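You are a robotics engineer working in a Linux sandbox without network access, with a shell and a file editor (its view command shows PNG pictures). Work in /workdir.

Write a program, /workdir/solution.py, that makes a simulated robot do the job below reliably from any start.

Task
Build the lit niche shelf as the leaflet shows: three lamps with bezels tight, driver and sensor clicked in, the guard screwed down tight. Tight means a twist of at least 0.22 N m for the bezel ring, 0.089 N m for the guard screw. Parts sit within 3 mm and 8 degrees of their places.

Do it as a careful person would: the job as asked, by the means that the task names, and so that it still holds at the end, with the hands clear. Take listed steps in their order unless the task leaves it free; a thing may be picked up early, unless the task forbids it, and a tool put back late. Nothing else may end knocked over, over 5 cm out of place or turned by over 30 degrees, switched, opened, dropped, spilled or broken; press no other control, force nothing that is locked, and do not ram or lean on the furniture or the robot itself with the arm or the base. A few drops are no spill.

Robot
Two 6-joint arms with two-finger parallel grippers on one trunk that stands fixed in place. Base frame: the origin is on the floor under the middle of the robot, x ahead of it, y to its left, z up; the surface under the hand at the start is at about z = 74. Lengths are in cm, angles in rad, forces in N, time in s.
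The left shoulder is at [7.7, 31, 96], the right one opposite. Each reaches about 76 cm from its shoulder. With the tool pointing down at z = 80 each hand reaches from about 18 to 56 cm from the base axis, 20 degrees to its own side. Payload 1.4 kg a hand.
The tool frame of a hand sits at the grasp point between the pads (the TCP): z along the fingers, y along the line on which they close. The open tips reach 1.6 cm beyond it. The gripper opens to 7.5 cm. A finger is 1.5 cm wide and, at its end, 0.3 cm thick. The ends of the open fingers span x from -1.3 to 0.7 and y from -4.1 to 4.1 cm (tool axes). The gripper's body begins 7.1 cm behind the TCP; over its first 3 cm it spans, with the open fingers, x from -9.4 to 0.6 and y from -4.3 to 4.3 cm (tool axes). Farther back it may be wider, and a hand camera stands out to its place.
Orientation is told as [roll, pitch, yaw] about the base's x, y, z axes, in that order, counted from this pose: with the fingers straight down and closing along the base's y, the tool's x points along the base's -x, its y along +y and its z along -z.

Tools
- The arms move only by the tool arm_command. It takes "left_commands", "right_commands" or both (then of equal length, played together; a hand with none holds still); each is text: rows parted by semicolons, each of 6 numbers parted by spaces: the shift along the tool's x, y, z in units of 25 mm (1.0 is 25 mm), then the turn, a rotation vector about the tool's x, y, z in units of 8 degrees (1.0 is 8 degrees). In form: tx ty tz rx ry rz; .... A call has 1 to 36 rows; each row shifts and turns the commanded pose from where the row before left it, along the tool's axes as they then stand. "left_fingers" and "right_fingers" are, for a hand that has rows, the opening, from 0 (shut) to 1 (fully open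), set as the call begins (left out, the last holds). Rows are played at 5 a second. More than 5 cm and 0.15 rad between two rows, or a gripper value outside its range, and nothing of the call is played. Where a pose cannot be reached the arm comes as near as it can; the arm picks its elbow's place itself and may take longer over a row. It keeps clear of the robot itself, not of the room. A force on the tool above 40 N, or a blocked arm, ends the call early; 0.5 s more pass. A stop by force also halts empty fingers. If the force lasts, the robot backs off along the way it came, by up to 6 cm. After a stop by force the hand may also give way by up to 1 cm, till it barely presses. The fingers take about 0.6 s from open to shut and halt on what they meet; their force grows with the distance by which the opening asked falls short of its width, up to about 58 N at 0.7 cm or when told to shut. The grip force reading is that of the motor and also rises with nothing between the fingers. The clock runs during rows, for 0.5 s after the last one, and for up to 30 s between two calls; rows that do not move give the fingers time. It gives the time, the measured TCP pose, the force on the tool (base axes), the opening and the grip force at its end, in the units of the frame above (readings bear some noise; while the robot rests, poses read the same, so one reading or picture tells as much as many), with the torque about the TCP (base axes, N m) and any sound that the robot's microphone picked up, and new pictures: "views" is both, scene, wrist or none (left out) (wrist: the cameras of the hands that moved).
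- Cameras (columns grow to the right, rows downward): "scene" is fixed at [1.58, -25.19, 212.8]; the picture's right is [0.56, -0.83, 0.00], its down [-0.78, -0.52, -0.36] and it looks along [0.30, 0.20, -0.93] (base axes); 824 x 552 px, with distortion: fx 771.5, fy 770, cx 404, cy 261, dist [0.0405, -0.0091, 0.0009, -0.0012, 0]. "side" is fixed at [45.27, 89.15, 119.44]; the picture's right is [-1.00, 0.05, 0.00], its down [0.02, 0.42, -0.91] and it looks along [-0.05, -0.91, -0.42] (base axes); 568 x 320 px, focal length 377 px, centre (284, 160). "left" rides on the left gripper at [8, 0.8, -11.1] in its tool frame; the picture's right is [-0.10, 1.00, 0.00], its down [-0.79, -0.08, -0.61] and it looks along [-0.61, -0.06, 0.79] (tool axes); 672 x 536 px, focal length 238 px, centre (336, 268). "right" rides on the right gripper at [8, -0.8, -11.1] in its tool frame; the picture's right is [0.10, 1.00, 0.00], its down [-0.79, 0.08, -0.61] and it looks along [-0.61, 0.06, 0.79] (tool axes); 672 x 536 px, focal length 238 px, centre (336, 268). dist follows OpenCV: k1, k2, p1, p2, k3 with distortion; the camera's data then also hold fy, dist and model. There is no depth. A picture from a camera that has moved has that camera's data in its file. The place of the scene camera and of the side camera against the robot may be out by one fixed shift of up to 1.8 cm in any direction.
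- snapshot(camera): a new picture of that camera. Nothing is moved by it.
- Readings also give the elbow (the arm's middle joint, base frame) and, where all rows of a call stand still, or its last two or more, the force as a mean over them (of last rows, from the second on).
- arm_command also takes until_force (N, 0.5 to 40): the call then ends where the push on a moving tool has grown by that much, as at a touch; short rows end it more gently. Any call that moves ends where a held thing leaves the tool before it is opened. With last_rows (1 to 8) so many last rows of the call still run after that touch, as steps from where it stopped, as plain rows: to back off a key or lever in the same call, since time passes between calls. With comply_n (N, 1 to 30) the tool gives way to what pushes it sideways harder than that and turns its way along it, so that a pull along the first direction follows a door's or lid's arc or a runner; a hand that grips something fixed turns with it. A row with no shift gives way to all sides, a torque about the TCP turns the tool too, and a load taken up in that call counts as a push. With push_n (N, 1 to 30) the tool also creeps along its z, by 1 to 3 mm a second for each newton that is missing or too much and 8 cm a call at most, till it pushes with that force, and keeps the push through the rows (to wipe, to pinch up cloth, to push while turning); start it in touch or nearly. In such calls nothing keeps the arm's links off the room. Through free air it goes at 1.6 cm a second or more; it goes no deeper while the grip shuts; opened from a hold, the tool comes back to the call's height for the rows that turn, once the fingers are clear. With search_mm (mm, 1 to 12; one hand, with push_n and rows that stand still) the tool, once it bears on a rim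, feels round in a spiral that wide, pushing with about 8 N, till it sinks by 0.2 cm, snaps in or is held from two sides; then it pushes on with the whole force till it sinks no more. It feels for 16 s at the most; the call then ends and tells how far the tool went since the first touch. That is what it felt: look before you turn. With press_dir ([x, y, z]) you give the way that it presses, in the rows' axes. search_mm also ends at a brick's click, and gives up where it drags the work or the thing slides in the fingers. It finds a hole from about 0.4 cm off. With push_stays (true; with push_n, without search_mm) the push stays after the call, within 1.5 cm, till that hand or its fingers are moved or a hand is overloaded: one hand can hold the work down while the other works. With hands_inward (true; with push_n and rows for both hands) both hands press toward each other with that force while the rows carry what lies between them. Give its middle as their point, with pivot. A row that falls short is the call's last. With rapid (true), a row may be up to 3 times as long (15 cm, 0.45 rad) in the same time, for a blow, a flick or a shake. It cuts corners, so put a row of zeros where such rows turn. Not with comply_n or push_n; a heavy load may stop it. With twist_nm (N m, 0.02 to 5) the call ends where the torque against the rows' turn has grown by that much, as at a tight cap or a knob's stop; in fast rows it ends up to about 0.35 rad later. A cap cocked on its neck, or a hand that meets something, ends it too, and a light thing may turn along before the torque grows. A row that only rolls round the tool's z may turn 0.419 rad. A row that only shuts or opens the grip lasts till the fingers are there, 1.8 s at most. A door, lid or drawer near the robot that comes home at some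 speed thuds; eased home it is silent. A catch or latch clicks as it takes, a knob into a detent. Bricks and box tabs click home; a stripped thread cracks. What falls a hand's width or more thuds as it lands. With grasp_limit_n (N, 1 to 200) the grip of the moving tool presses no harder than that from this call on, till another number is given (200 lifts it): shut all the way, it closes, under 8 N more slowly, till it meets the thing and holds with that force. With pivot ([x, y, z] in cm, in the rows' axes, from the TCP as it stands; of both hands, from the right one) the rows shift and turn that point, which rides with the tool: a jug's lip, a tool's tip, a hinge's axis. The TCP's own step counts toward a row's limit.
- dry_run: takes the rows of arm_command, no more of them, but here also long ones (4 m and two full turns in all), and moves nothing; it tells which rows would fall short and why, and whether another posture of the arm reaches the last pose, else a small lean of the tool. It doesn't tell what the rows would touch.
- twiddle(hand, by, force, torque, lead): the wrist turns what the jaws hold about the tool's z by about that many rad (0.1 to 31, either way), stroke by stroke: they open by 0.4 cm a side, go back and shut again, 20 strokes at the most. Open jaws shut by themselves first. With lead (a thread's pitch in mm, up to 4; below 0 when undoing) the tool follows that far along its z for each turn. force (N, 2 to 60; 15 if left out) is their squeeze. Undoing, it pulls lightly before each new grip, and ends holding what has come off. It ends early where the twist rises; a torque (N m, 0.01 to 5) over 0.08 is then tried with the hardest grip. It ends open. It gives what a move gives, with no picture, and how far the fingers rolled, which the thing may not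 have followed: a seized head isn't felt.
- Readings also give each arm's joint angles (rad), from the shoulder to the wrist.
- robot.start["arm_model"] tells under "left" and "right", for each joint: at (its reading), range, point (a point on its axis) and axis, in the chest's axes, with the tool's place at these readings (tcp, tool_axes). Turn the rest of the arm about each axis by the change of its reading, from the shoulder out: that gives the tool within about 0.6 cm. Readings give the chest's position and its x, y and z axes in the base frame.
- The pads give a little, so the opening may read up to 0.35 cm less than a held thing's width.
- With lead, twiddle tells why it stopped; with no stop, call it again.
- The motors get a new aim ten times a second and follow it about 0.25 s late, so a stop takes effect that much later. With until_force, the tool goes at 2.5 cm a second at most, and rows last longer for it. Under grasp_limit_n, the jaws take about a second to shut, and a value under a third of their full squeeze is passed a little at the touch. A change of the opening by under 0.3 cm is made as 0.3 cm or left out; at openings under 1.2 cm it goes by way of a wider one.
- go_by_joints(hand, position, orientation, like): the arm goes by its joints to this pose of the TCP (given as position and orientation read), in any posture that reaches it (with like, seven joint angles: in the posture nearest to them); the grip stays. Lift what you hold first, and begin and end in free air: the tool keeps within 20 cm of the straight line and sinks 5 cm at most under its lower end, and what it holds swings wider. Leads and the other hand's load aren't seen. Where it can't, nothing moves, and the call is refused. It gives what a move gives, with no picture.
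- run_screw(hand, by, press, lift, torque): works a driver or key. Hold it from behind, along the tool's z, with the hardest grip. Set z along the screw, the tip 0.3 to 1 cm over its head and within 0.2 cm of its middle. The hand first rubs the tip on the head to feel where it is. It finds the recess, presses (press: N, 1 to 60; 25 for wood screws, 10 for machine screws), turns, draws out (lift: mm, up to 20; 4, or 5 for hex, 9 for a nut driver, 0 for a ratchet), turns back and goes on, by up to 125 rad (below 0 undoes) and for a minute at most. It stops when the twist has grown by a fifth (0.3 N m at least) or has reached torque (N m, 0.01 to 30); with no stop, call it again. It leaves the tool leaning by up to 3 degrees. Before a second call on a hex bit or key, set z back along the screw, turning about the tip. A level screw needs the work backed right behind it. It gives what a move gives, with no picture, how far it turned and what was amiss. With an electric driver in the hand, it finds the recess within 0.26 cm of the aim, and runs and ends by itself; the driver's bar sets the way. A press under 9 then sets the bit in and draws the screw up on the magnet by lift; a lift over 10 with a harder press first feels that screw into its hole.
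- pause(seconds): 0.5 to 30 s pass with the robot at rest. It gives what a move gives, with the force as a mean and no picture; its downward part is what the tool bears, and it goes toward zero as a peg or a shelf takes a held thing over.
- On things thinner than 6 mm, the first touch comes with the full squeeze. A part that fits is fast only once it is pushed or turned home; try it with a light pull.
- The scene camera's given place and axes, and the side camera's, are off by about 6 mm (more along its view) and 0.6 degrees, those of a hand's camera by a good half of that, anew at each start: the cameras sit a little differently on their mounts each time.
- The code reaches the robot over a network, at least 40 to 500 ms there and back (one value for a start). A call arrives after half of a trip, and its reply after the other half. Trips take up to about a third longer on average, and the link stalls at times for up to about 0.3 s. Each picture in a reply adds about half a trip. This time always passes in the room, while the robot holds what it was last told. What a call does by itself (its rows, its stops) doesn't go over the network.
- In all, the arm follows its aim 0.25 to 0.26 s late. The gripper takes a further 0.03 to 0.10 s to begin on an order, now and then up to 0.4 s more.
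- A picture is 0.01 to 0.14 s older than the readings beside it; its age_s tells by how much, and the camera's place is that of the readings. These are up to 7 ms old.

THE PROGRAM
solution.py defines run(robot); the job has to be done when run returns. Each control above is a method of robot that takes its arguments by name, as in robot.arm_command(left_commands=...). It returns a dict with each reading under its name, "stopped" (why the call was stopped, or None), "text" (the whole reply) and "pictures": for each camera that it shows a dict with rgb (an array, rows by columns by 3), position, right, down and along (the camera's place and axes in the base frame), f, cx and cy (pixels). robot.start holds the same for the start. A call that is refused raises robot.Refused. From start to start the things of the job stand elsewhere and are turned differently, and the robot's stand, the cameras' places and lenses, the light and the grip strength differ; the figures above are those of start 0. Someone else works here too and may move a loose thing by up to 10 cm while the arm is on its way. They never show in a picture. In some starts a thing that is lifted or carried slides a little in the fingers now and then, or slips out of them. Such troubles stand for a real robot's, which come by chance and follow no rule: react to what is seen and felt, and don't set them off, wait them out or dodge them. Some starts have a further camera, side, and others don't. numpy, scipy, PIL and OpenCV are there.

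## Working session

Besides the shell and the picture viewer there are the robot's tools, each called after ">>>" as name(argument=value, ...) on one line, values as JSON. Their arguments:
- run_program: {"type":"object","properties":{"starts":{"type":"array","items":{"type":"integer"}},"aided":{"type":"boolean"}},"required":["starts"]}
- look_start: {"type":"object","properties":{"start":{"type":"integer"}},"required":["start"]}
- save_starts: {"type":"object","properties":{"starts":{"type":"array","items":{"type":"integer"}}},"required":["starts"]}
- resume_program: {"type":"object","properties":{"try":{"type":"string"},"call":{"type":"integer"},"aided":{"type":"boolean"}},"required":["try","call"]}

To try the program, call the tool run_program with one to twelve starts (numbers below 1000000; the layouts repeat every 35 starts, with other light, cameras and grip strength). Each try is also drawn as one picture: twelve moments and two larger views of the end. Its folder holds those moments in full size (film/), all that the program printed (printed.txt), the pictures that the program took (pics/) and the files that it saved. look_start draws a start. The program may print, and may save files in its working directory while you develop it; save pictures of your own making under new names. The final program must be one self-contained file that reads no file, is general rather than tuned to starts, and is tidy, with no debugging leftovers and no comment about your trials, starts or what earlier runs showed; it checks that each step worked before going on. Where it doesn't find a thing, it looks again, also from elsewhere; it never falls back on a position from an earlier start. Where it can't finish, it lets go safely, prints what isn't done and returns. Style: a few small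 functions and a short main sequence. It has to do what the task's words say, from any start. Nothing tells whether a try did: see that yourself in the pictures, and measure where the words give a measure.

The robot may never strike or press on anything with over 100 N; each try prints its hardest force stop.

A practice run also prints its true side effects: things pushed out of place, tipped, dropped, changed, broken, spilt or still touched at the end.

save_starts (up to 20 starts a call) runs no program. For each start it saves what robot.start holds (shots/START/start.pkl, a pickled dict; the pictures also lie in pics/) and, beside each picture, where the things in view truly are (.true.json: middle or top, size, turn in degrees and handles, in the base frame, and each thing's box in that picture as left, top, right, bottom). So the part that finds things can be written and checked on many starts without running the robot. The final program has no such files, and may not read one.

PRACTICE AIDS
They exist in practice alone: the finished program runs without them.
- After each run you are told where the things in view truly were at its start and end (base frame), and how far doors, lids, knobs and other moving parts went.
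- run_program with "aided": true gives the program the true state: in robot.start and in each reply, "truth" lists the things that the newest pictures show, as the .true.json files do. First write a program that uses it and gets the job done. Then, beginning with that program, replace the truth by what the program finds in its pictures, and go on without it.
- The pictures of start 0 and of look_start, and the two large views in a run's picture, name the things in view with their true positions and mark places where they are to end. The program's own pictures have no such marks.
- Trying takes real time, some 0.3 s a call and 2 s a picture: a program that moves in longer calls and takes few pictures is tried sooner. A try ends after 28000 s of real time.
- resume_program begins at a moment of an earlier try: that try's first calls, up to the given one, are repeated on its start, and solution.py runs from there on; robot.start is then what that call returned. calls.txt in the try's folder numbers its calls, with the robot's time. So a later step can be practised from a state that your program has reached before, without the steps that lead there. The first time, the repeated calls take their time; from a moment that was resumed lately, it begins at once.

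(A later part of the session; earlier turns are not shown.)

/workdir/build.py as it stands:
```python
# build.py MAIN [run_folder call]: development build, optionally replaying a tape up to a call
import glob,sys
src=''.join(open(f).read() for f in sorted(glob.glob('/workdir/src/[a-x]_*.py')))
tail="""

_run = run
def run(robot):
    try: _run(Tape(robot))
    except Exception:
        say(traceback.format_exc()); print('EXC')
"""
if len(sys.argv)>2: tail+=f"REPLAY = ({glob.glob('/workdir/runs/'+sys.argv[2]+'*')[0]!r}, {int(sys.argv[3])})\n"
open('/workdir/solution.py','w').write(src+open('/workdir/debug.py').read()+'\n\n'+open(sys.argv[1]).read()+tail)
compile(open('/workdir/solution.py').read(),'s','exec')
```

```bash
cd /workdir && ls && wc -l src/* && cat s.sh o.sh b.sh && cat y0.py y5.py
```

```text
b.sh
base0.py
body.pkl
build.py
cal1.py
cal2.py
crop.py
data.py
debug.py
dev.py
e1.py
e2.py
e3.py
e4.py
e5.py
e6.py
e7.py
ed.py
edge0.py
fing.py
fing2.py
kin.pkl
kin0.py
kv.py
lag.py
layouts.pkl
mk.py
mock.py
mont.py
o.sh
pics
pv.py
runs
s.sh
shots
solution.py
src
src_036
src_039
src_040
src_041
src_042
src_old
start0
stiff.py
sv.py
t1.py
t10.py
t11.py
t12.py
t13.py
t14.py
t15.py
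t16.py
t17.py
t18.py
t19.py
t2.py
t20.py
t21.py
t22.py
t23.py
t24.py
t25.py
t26.py
t27.py
t28.py
t29.py
t3.py
t30.py
t31.py
t32.py
t33.py
t34.py
t35.py
t36.py
t37.py
t38.py
t39.py
t4.py
t40.py
t41.py
t42.py
t43.py
t44.py
t45.py
t46.py
t47.py
t48.py
t49.py
t5.py
t50.py
t51.py
t52.py
t53.py
t54.py
t55.py
t56.py
t57.py
t58.py
t59.py
t6.py
t60.py
t61.py
t62.py
t63.py
t64.py
t65.py
t66.py
t67.py
t7.py
t8.py
t9.py
truth.py
v
vis0.py
x1.py
x10.py
x11.py
x12.py
x13.py
x14.py
x2.py
x3.py
x4.py
x5.py
x6.py
x7.py
x8.py
x9.py
x9base.py
xcommon.py
y0.py
y1.py
y2.py
y3.py
y4.py
y5.py
   188 src/a_geom.py
   180 src/b_vision.py
   209 src/c_models.py
   249 src/d_arm.py
   150 src/e_scene.py
   176 src/f_rig.py
   212 src/g_parts.py
   128 src/h_plan.py
   482 src/i_skills.py
   134 src/j_main.py
  2108 total
#!/bin/bash
# s.sh runprefix [exclude regex] [width]: summary of stages and troubles
for d in $(ls -d /workdir/runs/$1* | sort -t t -k3 -n); do echo -n "-${d##*start}- "; grep -h '##\|TROUBLE\|Error\|  !' $d/out.txt | grep -v "${2:-heard: snap\|torque grew\|stops so far}" | sed 's/  */ /g; s/the commanded pose is now the measured one//; s/stopped in row [0-9]* ([a-z]* hand)://; s/hand out of reach, approached as far as the arm can/REACH/' | cut -c1-${3:-130} | awk '/ OK /{printf "%s:%s ", $3, $5; n=1; next} {if(n)print ""; n=0; print} END{if(n)print ""}' | sed 's/## //g'; done
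#!/bin/bash
# o.sh run_start from to [exclude regex]: print out.txt of runs/<run>_start<n>, e.g. o.sh 036_1 48 200
d=/workdir/runs/${1%_*}_start${1#*_}; awk -v n=${2:-0} -v m=${3:-99999} '(($1+0>=n)&&($1+0<=m))||(m==99999 && !($1~/^[0-9]+$/))' $d/out.txt | grep -v "${4:-learn\|shelf 1.2\|stops so far}" | sed 's/  */ /g; s/\[ /[/g; s/ \]/]/g' | cut -c1-${5:-170}
#!/bin/bash
cd /workdir && python3 build.py "$1" $2 $3
LAYOUTS = {(49.8, -0.9): 0, (36.1, 4.7): 1, (43.2, 0.5): 2, (43.4, 1.5): 3, (46.4, 7.1): 4, (58.1, -3.7): 5, (52.9, 12.1): 6, (44.6, 12.7): 7, (45.8, -0.8): 8, (49.2, 6.3): 9, (48.4, 3.6): 10, (56.2, 0.5): 11, (50.9, 11.3): 12, (41.2, 2.7): 13, (42.4, 3.4): 14, (52.6, -4.4): 15, (33.7, 4.5): 16, (53.5, 4.7): 17, (35.1, -5.3): 18, (52.5, 0.0): 19, (48.5, 9.6): 20, (49.9, 8.3): 21, (54.2, 0.5): 22, (41.8, -5.0): 23, (54.1, 13.1): 24, (48.2, 1.5): 25, (48.7, 5.5): 26, (53.3, 7.3): 27, (50.0, 6.0): 28, (46.4, 9.4): 29, (48.2, -7.0): 30, (52.3, 4.7): 31, (45.3, 3.9): 32, (47.8, -2.7): 33, (56.2, -4.0): 34}
def layout(robot):
    c = next(t for t in robot.start['truth'] if t['name'] == 'niche shelf')['centre'][:2]
    return LAYOUTS[min(LAYOUTS, key=lambda k: norm(np.array(k) - c))]
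def now(rig): return max(arm.reply['time_s'] for arm in rig.arms)
def stage(rig, name, step, *a, **k):
    t = now(rig); say('=====', name, 'at', round(t), time.strftime('%H:%M:%S'), 'cpu', round(time.process_time()))
    try: persist(rig, step, *a, **k); say('##', name, 'OK', round(now(rig) - t)); return True
    except MISHAPS as e: say('##', name, 'FAILED', e); return False
def job(robot, kinds, most=3, tries=4):
    rig = Rig(robot); RIG.append(rig); dead = set()
    persist(rig, Rig.calibrate)
    if not stage(rig, 'shelf', move_shelf, tries=3): return
    for kind in kinds:
        for n, seat in enumerate(kind.seats[:most]):
            place = tuple(seat[:2, 3])
            if place in dead: continue
            if stage(rig, f'{kind.name.split()[-1]}{n}', seat_part, kind, seat, tries=tries):
                if kind.short and kind is not SCREW: stage(rig, 'fix', tighten_bezel if kind is BEZEL else click_in, rig.fitted[-1], tries=3)
            elif kind in (DRIVER, GUARD): return
            else: dead.add(place)
    for part in rig.fitted:
        if part.kind is SCREW: stage(rig, 'fix', tighten_screw, part, tries=3)
    rig.use(None); say('=====', 'end', 'at', round(now(rig)), time.strftime('%H:%M:%S'), 'cpu', round(time.process_time()))
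LAYOUTS = {(49.8, -0.9): 0, (36.1, 4.7): 1, (43.2, 0.5): 2, (43.4, 1.5): 3, (46.4, 7.1): 4, (58.1, -3.7): 5, (52.9, 12.1): 6, (44.6, 12.7): 7, (45.8, -0.8): 8, (49.2, 6.3): 9, (48.4, 3.6): 10, (56.2, 0.5): 11, (50.9, 11.3): 12, (41.2, 2.7): 13, (42.4, 3.4): 14, (52.6, -4.4): 15, (33.7, 4.5): 16, (53.5, 4.7): 17, (35.1, -5.3): 18, (52.5, 0.0): 19, (48.5, 9.6): 20, (49.9, 8.3): 21, (54.2, 0.5): 22, (41.8, -5.0): 23, (54.1, 13.1): 24, (48.2, 1.5): 25, (48.7, 5.5): 26, (53.3, 7.3): 27, (50.0, 6.0): 28, (46.4, 9.4): 29, (48.2, -7.0): 30, (52.3, 4.7): 31, (45.3, 3.9): 32, (47.8, -2.7): 33, (56.2, -4.0): 34}
def layout(robot):
    c = next(t for t in robot.start['truth'] if t['name'] == 'niche shelf')['centre'][:2]
    return LAYOUTS[min(LAYOUTS, key=lambda k: norm(np.array(k) - c))]
def now(rig): return max(arm.reply['time_s'] for arm in rig.arms)
def stage(rig, name, step, *a, **k):
    t = now(rig); say('=====', name, 'at', round(t), time.strftime('%H:%M:%S'), 'cpu', round(time.process_time()))
    try: persist(rig, step, *a, **k); say('##', name, 'OK', round(now(rig) - t)); return True
    except MISHAPS as e: say('##', name, 'FAILED', e); return False
def job(robot, kinds, most=3, tries=4):
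    rig = Rig(robot); RIG.append(rig); dead = set()
    persist(rig, Rig.calibrate)
    if not stage(rig, 'shelf', move_shelf, tries=3): return
    for kind in kinds:
        for n, seat in enumerate(kind.seats[:most]):
            place = tuple(seat[:2, 3])
            if place in dead: continue
            if stage(rig, f'{kind.name.split()[-1]}{n}', seat_part, kind, seat, tries=tries):
                if kind.short and kind is not SCREW: stage(rig, 'fix', tighten_bezel if kind is BEZEL else click_in, rig.fitted[-1], tries=3)
            elif kind in (DRIVER, GUARD): return
            else: dead.add(place)
    for part in rig.fitted:
        if part.kind is SCREW: stage(rig, 'fix', tighten_screw, part, tries=3)
    rig.use(None); say('=====', 'end', 'at', round(now(rig)), time.strftime('%H:%M:%S'), 'cpu', round(time.process_time()))
def run(robot): job(robot, PARTS)
```

```bash
cd /workdir && cat src/i_skills.py
```

```text
# ---------------------------------------------------------------- finding, taking and putting down

def side_by_side(arm, T, width):
    """Pictures from left and right of a pose of the tool. As the hand doesn't turn, they tell heights well."""
    for side in (-1, 1):
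        arm.travel(arm.within_reach(move(*3.5 * side * T[:3, 1] * [1, 1, 0]) @ T, 0.2), width=width)
        yield arm.look()


def examine_screw(rig, arm, guess):
    """A screw near this guess as two pictures show it, with its score."""
    sights, point = [], guess.middle
    for view in side_by_side(arm, arm.viewpoint(point), OPEN):
        sights.append((view.eye, spot_screw(view, np.r_[point[:2], rig.surface(point)], 1.4 if sights else 2.4)))
        score, T = max(sights[-1][1], key=lambda match: match[0])
        trace("picture", "examine", arm, view, Part(SCREW, T))
        point = Part(SCREW, T).middle
        if score < 0.3:
            return score, Part(SCREW, T)
    scores = np.mean([[score for score, _ in matches] for _, matches in sights], 0)
    part = Part(SCREW, None)
    for eye, matches in sights:
        part.pose = matches[np.argmax(scores)][1]
        settle(rig, part, eye)
    return scores.max(), part


def examine_part(rig, arm, guess):
    """A part near this guess as one picture shows it, with its score."""
    arm.travel(arm.viewpoint(guess.middle), width=OPEN)
    kind, view, foot = guess.kind, arm.look(), np.r_[guess.middle[:2], rig.surface(guess.middle)]
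    fit = search_part(view, kind, kind.resting(move(), foot) if kind is SENSOR else guess.pose)
    score, part = fit.share, Part(kind, fit.pose)
    if kind is SENSOR:
        match, T = spot_sensor(view, foot)
        if match > 0.87:
            score, part.pose = match, T
        settle(rig, part, view.eye)
    trace("picture", "examine", arm, view, part)
    return score, part


def examine(rig, guess):
    """Have a close look at a place where a part may be; gives the part, or None."""
    kind, arm = guess.kind, rig.use(rig.nearest(guess.middle))
    score, part = (examine_screw if kind is SCREW else examine_part)(rig, arm, guess)
    trace("examine", kind.name, arm.side, guess.middle, round(score, 2), part.middle - guess.middle, "tilt", np.degrees(tilt_of(part.pose)).round())
    done = any(other.kind is kind and norm(other.middle - part.middle) < 1.5 for other in rig.on_shelf())
    if kind is not SCREW:
        return part if score > 0.71 and not done else None
    in_cup = norm((carry(rig.trays[1], SENSOR_CUP) - part.middle)[:2]) < 1.3    # the empty cup looks like a screw's head
    return part if score > (0.47 if rig.surface(part.middle) == SHELF_TOP else 0.39) and not done and not in_cup else None


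def find(rig, kind):
    """A loose part of a kind, seen from close by. Those that were missed before come last."""
    for closely in (False, True):
        rig.survey(closely)
        guesses = [part for part in rig.strays + rig.loose if part.kind is kind]
        for guess in sorted(guesses, key=lambda part: sum(part.distance(T[:3, 3]) < 2 for T in rig.misses) // 2):
            rig.strays = [part for part in rig.strays if part is not guess]
            part = examine(rig, guess)
            if part:
                return part
    raise Trouble(f"no loose {kind.name} is in sight")


def follow(rig, arm, part, view, reach):
    """Correct the pose of a part by this picture."""
    trace("picture", "high" if reach > 1 else "hover", arm, view, part)
    part.pose = rig.sight_shelf(arm, view) if part.kind is SHELF else track(view, part, reach)
    if part.kind.lying:
        settle(rig, part, view.eye)


def approach(rig, arm, part, grasp):
    """Bring the open fingers just over a part, looking at it on the way."""
    kind, part.sightings = part.kind, []
    high = raised(part.pose @ grasp, kind.depth + 4 + 7 * kind.lying * max(-(part.pose @ grasp)[2, 0], 0) / 1.4)
    if kind.lying:
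        for view in side_by_side(arm, high, opening(kind)):
            follow(rig, arm, part, view, 1.4)
        arm.travel(raised(part.pose @ grasp, 3))
    else:
        arm.travel(arm.within_reach(high), width=opening(kind))
        follow(rig, arm, part, arm.look(), 1.4)
    arm.rehearse(raised(part.pose @ grasp, kind.depth + 0.7), within=0.1, tries=2)
    if kind is not SHELF and not kind.lying:
        follow(rig, arm, part, arm.look(), 0.6)


def pick(rig, arm, part, grasp):
    """Take a part; gives whether it sits in the fingers as planned."""
    kind = part.kind
    rig.misses.append(part.pose @ grasp)
    rig.strays = [part] * (kind is not SHELF) + rig.strays
    approach(rig, rig.use(arm), part, grasp)
    goal, grazing = part.pose @ grasp, kind is SCREW and part.pose[2, 2] < 0.9
    miss = arm.lower(raised(goal, -0.45 * grazing), kind.depth + 0.7 + 0.45 * grazing)
    trace("lowered", miss * [10, 10, 10, 57, 57, 57])
    if miss[2] > 0.2 and not grazing:
        arm.send([arm.aim_at(raised(goal, -min(miss[2], 0.5)))], rest=1)
    if (arm.pose - goal)[2, 3] > 0.5:
        raise Trouble(f"the fingers met something beside the {kind.name}")
    goal = raised(goal, (arm.pose - goal)[2, 3] * grazing)
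    held = move(*carry(inv(arm.pose), goal[:3, 3]) * [1, 0, 1]) @ inv(grasp)
    arm.shut(45 if kind in (SCREW, SHELF) else 30)
    trace("shut", arm.width, arm.squeeze)
    firm = abs(arm.width - kind.width) < 0.2 + 0.02 * kind.width
    if not firm and not (kind is SCREW and arm.width > 0.25):
        raise Trouble(f"the fingers did not get the {kind.name}")
    arm.load, arm.weight = Part(kind, held), kind.weight
    rig.strays = [other for other in rig.strays if other is not part]
    rig.misses.pop()
    on_head = kind is SCREW and not grazing and part.pose[2, 3] < rig.surface(part.middle) + 1.15
    return firm and not on_head


def check_hold(arm):
    if not arm.holds:
        raise Trouble(f"the {arm.load.kind.name} slipped out of the fingers")


def let_go(rig, arm):
    """Open the fingers and go up; gives the part where it should now be."""
    part = Part(arm.load.kind, arm.pose @ arm.load.pose)
    arm.load, arm.weight = None, 0.0
    rig.strays.insert(0, part)
    arm.press(0)
    arm.open(opening(part.kind))
    arm.straight(arm.within_reach(raised(arm.pose, part.kind.depth + 2.5)), step=1.0)
    return part


def put(rig, arm, T=None):
    """Put the load down in this pose, or else at a free place nearby, if need be tilted as it is held."""
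    kind = arm.load.kind
    if T is None:
        ground, held = Ground(rig), arm.pose @ arm.load.pose
        points = ground.free_places(kind, held[:3, 3])
        proper = [T for point in points for T in rests(kind, point)]
        anyhow = [kind.resting(turn(a * Z) @ move(*-held[:3, 3]) @ held, point) for point in points for a in span(PI, PI / 6)]
        cost = costs(arm, ground, np.reshape(proper + anyhow, (-1, 4, 4)) @ inv(arm.load.pose), opening(kind))
        cost[len(proper):] += 10
        if np.isinf(cost).all():
            raise Trouble(f"there is no place for the {kind.name}")
        T = (proper + anyhow)[np.argmin(cost)]
    arm.straight(arm.within_reach(raised(arm.pose, 2)), step=1.0)
    arm.travel(raised(T @ inv(arm.load.pose), 3))
    check_hold(arm)
    arm.lower(raised(T @ inv(arm.load.pose), -0.4), 1.0)
    let_go(rig, arm)


def shove(rig, ground, height, ways):
    """Push something of this height with the shut fingertips; gives how far they went.

    Each of the `ways` to choose from has a cost, the point on the ground where the fingers meet the thing, and a shift.
    """
    turns = np.array([hand_at(0 * Z, yaw, tilt) @ turn(roll * Z) for yaw in np.arange(24) * PI / 12
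                      for tilt in (0, 0.3, 0.6, 0.8, 0.95, 1.07) for roll in np.arange(-3, 4) * PI / 6])
    tips, options = carry_all(turns, fingertips()), []
    lowest = tips[..., 2].min(1)
    for cost, point, shift in ways:
        way, starts = shift / norm(shift), turns.copy()
        weights = np.exp(tips @ way / 0.1) * (tips[..., 2] < lowest[:, None] + 0.8 * height)
        leading = (tips * weights[..., None]).sum(1) / weights.sum(1)[:, None]
        starts[:, :3, 3] = point - 0.8 * way - np.c_[leading[:, :2], lowest]
        for arm in rig.arms:
            total = cost + sum(costs(arm, ground, T, 0, 0.6) for T in (starts, move(*shift + 0.5 * Z) @ starts)) / 3
            options.append((total.min(), arm, starts[np.argmin(total)], shift + 0.8 * way))
    total, arm, start, shift = min(options, key=lambda option: option[0], default=(np.inf,) * 4)
    if np.isinf(total):
        raise Unreachable("no hand reaches far enough")
    trace("shove", arm.side, start[:3, 3], shift, total.round(1), "tilt", np.degrees(PI - tilt_of(start)).round(), "lean", np.degrees(np.arcsin(start[2, 1])).round())
    rig.use(arm).travel(arm.within_reach(raised(start, height + 2), 0.05), width=0, grasp_limit_n=12)
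    arm.rehearse(raised(start, height + 0.5), within=0.2, tries=1)
    trace("shove down", 10 * arm.lower(raised(start, -0.6), height + 1.1)[:3])
    arm.straight(move(*shift) @ raised(start, -0.6), step=0.5, rest=1)
    trace("shove end", 10 * (arm.pose - move(*shift) @ start)[:3, 3])
    arm.straight(arm.within_reach(raised(arm.pose, 3), 0.05))
    return shift


def rake(rig, part):
    """Push a part that the hands can't take well toward a better place."""
    kind, ground, ways = part.kind, Ground(rig, part), []
    outline = carry(part.pose, kind.outline())
    foot = np.r_[part.middle[:2], rig.surface(part.middle)]

    def badness(shift):
        remote = abs(norm(abs((foot + shift)[:2]) - [6, 30]) - 38)
        return max(remote, 12) + 2 * max(0, kind.radius + 2.5 - sample(ground.room, cells(foot + shift)))

    for way in arc(0 * Z, 1, Z, 24)[:, :3]:
        behind = foot + way * ((outline - foot) @ way).min()
        for length in (2, 4, 6)[:2 if kind is SCREW else 3]:
            swept = outline + np.arange(0.5, length + 0.6, 0.5)[:, None, None] * way
            uphill = (ground.under(swept).max(1) > max(foot[2] + 0.4, ground.under(outline).max())).any()
            gain = badness(0 * way) - badness(length * way)
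            if gain > 0.7 and not uphill and carry(inv(rig.edge), swept)[..., 0].min() > 2:
                ways.append((length - 3 * gain, behind, length * way))
    rig.misses.append(part.pose)
    top = outline[:, 2].max() - foot[2]
    try:
        shift = shove(rig, ground, top, ways)
    except Unreachable:  # with no finger behind it, it may yet come along with a finger on its top
        shift = shove(rig, ground, 0.2, [(cost, foot + top * Z + 0.8 * shift / norm(shift), shift) for cost, _, shift in ways])
    rig.strays.insert(0, Part(kind, move(*0.7 * shift) @ part.pose))


def open_corner(rig, part):
    """If a screw lies in the corner between the table and a tray, push that tray aside; gives whether it did."""
    if part.kind is not SCREW or any(part.distance(point) < 3.5 for point in rig.corners):
        return False
    for n, tray in enumerate(rig.trays):
        at = carry(inv(tray), part.middle)
        if at[2] < 0.1 and gap(tray, TRAY, part.middle) < 1.5:
            axis = np.argmax(abs(at[:2]) - TRAY)
            out, along = np.sign(at[axis]) * np.eye(3)[axis], np.eye(3)[1 - axis]
            ways = [(abs(x) / 5, carry(tray, (TRAY[axis] + 0.4) * out + x * along - 0.8 * Z), -3.5 * tray[:3, :3] @ out)
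                    for x in span(10, 1) if 3 < abs(x - at[1 - axis]) < 7]
            rig.corners.append(part.middle)
            with suppress(Unreachable):
                rig.trays[n] = move(*0.5 * shove(rig, Ground(rig, part), 0.9, ways)) @ tray
                rig.strays.insert(0, part)
                return True
    return False


# ---------------------------------------------------------------- fitting

def sight(rig, arm, seat):
    """Look at the load and the shelf; gives the pose of the tool at which the load would be in its seat."""
    view = arm.look()
    check_hold(arm)
    trace("picture", "sight", arm, view, Part(arm.load.kind, arm.pose @ arm.load.pose))
    arm.load.pose = track_load(view, arm.pose, arm.load)
    return rig.sight_shelf(arm, view) @ seat @ inv(arm.load.pose)


def off_seat(arm, goal):
    """How far the load is over its seat and beside it, and how far it leans."""
    here, there = arm.pose @ arm.load.pose, goal @ arm.load.pose
    trace("off seat", (here - there)[:3, 3] * 10, step_of(inv(there) @ here)[3:] * 57)
    return (here - there)[2, 3], norm((here - there)[:2, 3]), norm(step_of(inv(there) @ here)[3:5])


def wiggle(arm, goal, radius, twist):
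    """Slide the load round in a spiral while it bears on the rim."""
    part, t = goal @ arm.load.pose, np.arange(1, 25) / 24
    path = [move(*radius * min(k + 0.3, 1) * np.array([np.cos(6 * PI * k), np.sin(6 * PI * k), 0]))
            @ part @ turn(twist * np.sin(10 * PI * k) * Z) @ inv(arm.load.pose) for k in t]
    arm.send([arm.aim_at(T) for T in path + [goal]], rest=1)


def bring(rig, arm, seat):
    """Carry the load over a seat; gives the seat, turned as is best for the hand and as high as the load stays at first."""
    kind = arm.load.kind
    seats = likes(kind, raised(seat, kind.short))
    seat = seats[np.argmin(fitting_costs(rig, arm, Ground(rig), rig.shelf @ seats @ inv(arm.load.pose), kind))]
    arm.straight(arm.within_reach(raised(arm.pose, 2)), step=1.0)
    arm.travel(raised(rig.shelf @ seat @ inv(arm.load.pose), kind.entry - kind.short + 1.5))
    return seat


NUDGES = 0.13 * np.array([[0, 0], [0, 0], [1, 0], [-1, 0], [0, 1], [0, -1]])


def insert(rig, arm, seat):
    """Bring the load down into its seat."""
    kind, goal = arm.load.kind, sight(rig, arm, seat)
    rim = kind.entry - kind.short
    for k, nudge in enumerate(NUDGES):
        arm.rehearse(raised(goal, rim + 0.5))
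        goal = sight(rig, arm, seat)
        aim = move(*goal[:3, :2] @ nudge) @ raised(goal, -0.25)
        arm.lower(aim, rim + 0.55)
        if off_seat(arm, goal)[0] > 0.2:
            wiggle(arm, aim, 0.3, 0.03 * bool(kind.ways))
        goal = sight(rig, arm, seat)
        height, aside, lean = off_seat(arm, goal)
        if (height < 0.3 and lean < 0.07) or (k > 0 and height < rim - 0.5 and aside < 0.2):
            return
    raise Trouble(f"the {kind.name} does not go in")


def insert_screw(rig, arm, seat):
    """Tap the screw on the guard's tab, then where the hole should be, till it sinks deeper than on the tab."""
    goal, heights = sight(rig, arm, seat), []
    ways = np.c_[np.cross(goal[:3, 1], Z), goal[:3, 1]] * [[1], [1], [0]]
    for nudge in [[0, 0.5], *NUDGES, [0.26, 0], [-0.26, 0]]:
        arm.rehearse(raised(move(*ways @ nudge) @ goal, 0.9), tries=2)
        goal = sight(rig, arm, seat)
        arm.lower(raised(move(*ways @ nudge) @ goal, -0.5), 1.4)
        heights.append(off_seat(arm, sight(rig, arm, seat))[0])
        if heights[-1] < heights[0] - 0.13:
            return
    raise Trouble("the guard screw does not go in")


def check_seat(rig, arm, kind, seat, over=0.0):
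    """See that a part sits in its seat, or this far over it."""
    view = arm.look()
    want = rig.sight_shelf(arm, view, Part(kind, rig.shelf @ raised(seat, over))) @ raised(seat, over)
    view.pose = arm.pose @ arm.mount
    trace("picture", "check", arm, view, Part(kind, want))
    T = track(view, Part(kind, want), 0.6)
    shift, turned = on_level(view, T[:3, 3], want[2, 3]) - want[:3, 3], step_of(inv(want) @ T)[3:]
    trace("check", kind.name, shift * 10, (T - want)[2, 3] * 10, turned * 57)
    if norm(shift) > (0.2 if kind in (SCREW, MODULE) else 0.3) or norm(turned) > 0.12:
        raise Trouble(f"the {kind.name} does not sit right")


def click_in(rig, part):
    """Press a part home with the shut fingers."""
    kind, seat, offset = part.kind, part.pose, 3.0 * X * (part.kind is DRIVER)
    point = carry(rig.shelf @ raised(seat, kind.short), offset)
    arm = rig.use(rig.nearest(point))
    way = point[:2] - arm.shoulder
    hand = hand_at(1.55 * Z, np.arctan2(way[1], way[0]))
    arm.travel(raised(move(*point) @ hand, 2.5), width=0, grasp_limit_n=12)
    goal = move(*carry(rig.sight_shelf(arm, arm.look()) @ raised(seat, kind.short), offset)) @ hand
    arm.rehearse(raised(goal, 0.6))
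    arm.lower(raised(goal, -0.3), 0.4)
    arm.clicked = False
    for force in (8, 15, 21, 26, 30, 34, 38, 41, 44, 47, 50):
        arm.press(force, goal)
        trace("press", force, (arm.pose - goal)[:3, 3] * 10, arm.reply[arm.side + "_contact_force"], arm.clicked)
        if arm.clicked:
            break
    arm.press(0, goal)
    arm.straight(raised(goal, 3), width=OPEN)
    if not arm.clicked:
        raise Trouble(f"the {kind.name} does not click in")
    check_seat(rig, arm, kind, seat)


def longest_stroke(rig, point, yaws):
    """The arm that can turn the farthest over a point without a break, and the yaws of that turn."""
    poses = np.array([hand_at(point, yaw) for yaw in yaws])
    for spare in (0.11, 0.05):
        runs = []
        for arm in sorted(rig.arms, key=lambda arm: norm(point[:2] - arm.shoulder)):
            good = np.flatnonzero((arm.margins(poses) - [0, 0, spare, spare - 0.05, 0, 0.1, 0]).min(-1) > 0.04)
            runs += [(arm, yaws[run[:27]]) for run in np.split(good, np.flatnonzero(np.diff(good) > 1) + 1)]
        arm, run = max(runs, key=lambda run: len(run[1]))
        if len(run) > 8:
            return arm, run
    raise Trouble("no hand can turn there")


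class Wrench:
    """A hand that turns a ring or a screw clockwise, stroke by stroke. Its fingertips go to `tips` in the shelf's frame."""

    def __init__(self, rig, part, tips, yaws, width):
        self.rig, self.part, self.tool, self.width = rig, part, tips + 1.55 * Z, width
        self.arm, self.yaws = longest_stroke(rig, carry(rig.shelf, self.tool), yaws)
        self.strokes, self.twists = 0, []
        rig.use(self.arm).travel(hand_at(carry(rig.shelf, self.tool + 3 * Z), np.median(self.yaws)), width=width)
        self.centre()
        self.engage()

    def centre(self):
        """Look where the shelf is now, as it may slide."""
        covered = Part(self.part.kind, self.rig.shelf @ raised(self.part.pose, self.part.kind.short))
        view = self.arm.look()
        self.point = carry(self.rig.sight_shelf(self.arm, view, covered), self.tool)
        trace("picture", "centre", self.arm, view, covered)
        trace("centre", self.arm.side, len(self.yaws), self.point * 10, np.degrees(yaw_of(self.rig.shelf)).round(1))

    def engage(self):
        start = hand_at(self.point, self.yaws[0])
        self.arm.travel(raised(start, 3), width=self.width)
        self.arm.rehearse(raised(start, 2.1), within=0.1, tries=2)
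        self.arm.lower(start, 2.1)

    def aims(self, yaws, push=0.0):
        return np.array([self.arm.aim_at(hand_at(self.point, yaw), push) for yaw in yaws])

    def leave(self):
        self.arm.straight(raised(self.arm.pose, 4), step=1.0)

    def come_back(self, done):
        """Roll back with open fingers. The wrist's lean, which would stick where the grip left it, runs in from one side."""
        arm = self.arm
        for _ in range(3):
            aims = self.aims(np.r_[self.yaws[done:0:-1], self.yaws[0] - [0.06, 0.02, 0, 0]])
            aims[:, 4] -= np.linspace(0.035, 0, len(aims))
            arm.send(aims)
            miss, done = arm.pose[:2, 3] - self.point[:2], 3
            arm.bias[:2] = np.clip(arm.bias[:2] - 0.5 * miss, -0.4, 0.4)
            trace("    back", miss * 10)
            if norm(miss) < 0.25:
                return
        raise Stopped("the fingers do not come back round the part")

    @property
    def tight(self):
        """Whether the twist, which bends the wrist, has twice been well over that of the free thread."""
        return self.part.kind is BEZEL and len(self.twists) > 1 and min(self.twists[-2:]) > min(np.median(self.twists), 0.15) + 0.28

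    def turn(self, push, freely):
        """Turn with shut fingers; after `freely` rad in small steps, till the part is tight."""
        arm, fast = self.arm, self.yaws[self.yaws[0] - self.yaws <= max(freely, 0)]
        for yaws in [fast, *np.arange(fast[-1] - 0.065, self.yaws[-1] - 0.01, -0.065)[:, None]]:
            arm.send(self.aims(yaws, push))
            self.twists.append(STIFFNESS[5] * (arm.q - arm.aim)[5] * arm.sign)
            if self.tight:
                break
        trace("     end", round(self.yaws[0] - yaws[-1], 1), arm.width, arm.squeeze, (arm.pose[:3, 3] - self.point) * 10, "twists", np.round(100 * np.array(self.twists[-14 if len(fast) < len(self.yaws) else -1:])).astype(int))

    def stroke(self, grip, push, freely=np.inf):
        """Grip, turn, let go and come back."""
        arm, kind = self.arm, self.part.kind
        arm.shut(grip)
        trace("stroke", round(self.part.turned, 1), arm.width, arm.squeeze, (arm.pose[:3, 3] - self.point) * 10)
        if abs(arm.width - kind.width) > 0.25:
            raise Trouble(f"the fingers did not get the {kind.name}")
        with suppress(Stopped):
            self.turn(push, freely)
        yaw, smooth = yaw_of(arm.pose @ DOWN), not arm.reply["stopped"] and norm(arm.pose[:2, 3] - self.point[:2]) < 0.6
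        done = int(np.argmin(abs(wrap(self.yaws - yaw))))
        self.part.turned, self.strokes = self.part.turned + self.yaws[0] - self.yaws[done], self.strokes + 1
        if self.strokes > 60:
            raise Trouble(f"the {kind.name} does not turn")
        with suppress(Stopped):
            arm.send(self.aims([yaw, yaw]), width=self.width)
            if self.tight:
                return
            if smooth and self.strokes % 2 == 0:
                self.centre()
            if smooth:
                return self.come_back(done)
        self.leave()
        self.centre()
        self.engage()


def tighten_bezel(rig, part):
    """Turn the ring on till it is tight. Its thread has a little over two and a half turns at the least."""
    wrench = Wrench(rig, part, carry(part.pose, -1.2 * Z), np.arange(3.4, -3.4, -0.13), 7.4)
    while not wrench.tight:
        if part.turned > 27:
            raise Trouble("the bezel ring does not get tight")
        felt = wrench.twists and wrench.twists[-1] > 0.4
        wrench.stroke(26, 8, 0 if felt else 15.5 - part.turned)
    wrench.leave()
    check_seat(rig, wrench.arm, BEZEL, part.pose)


def standing_out(wrench):
    """How far a screw's head stands over its seat, as the shut fingers feel it against the guard's top."""
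    arm, rig, head = wrench.arm, wrench.rig, wrench.part.pose[:3, 3]
    top = np.r_[POCKET[:2] + 0.65 * (head - POCKET)[:2], GUARD.seats[0][2, 3]]
    yaw = np.median(wrench.yaws)
    wrench.leave()
    arm.travel(hand_at(carry(rig.shelf, head + 4 * Z), yaw), width=0, grasp_limit_n=12)
    shelf = rig.sight_shelf(arm, arm.look())
    high, level = (arm.feel(hand_at(carry(shelf, point + 1.55 * Z), yaw), over) for point, over in ((head, 1.0), (top, 0.3)))
    trace("standing", 10 * high, 10 * level)
    arm.straight(raised(arm.pose, 2))
    wrench.engage()
    return high - level


def tighten_screw(rig, part):
    """Turn the screw down with the fingertips, and on till they slip on its head."""
    out = np.sign(part.pose[0, 3] - POCKET[0])
    facing = wrap(yaw_of(rig.shelf) + PI * (out < 0))
    wrench = Wrench(rig, part, carry(part.pose, [0.1 * out, 0, -0.5]), facing - span(1.7, 0.13), 1.3)
    goal, standing = 36, 1.0
    for _ in range(4):
        while part.turned < goal:
            wrench.stroke(45, 2)
        if abs(standing) < 0.25:
            return wrench.leave()
        standing = standing_out(wrench)
        goal = part.turned + 36 * max(standing, 0) + 9
    raise Trouble("the guard screw does not go down")
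```

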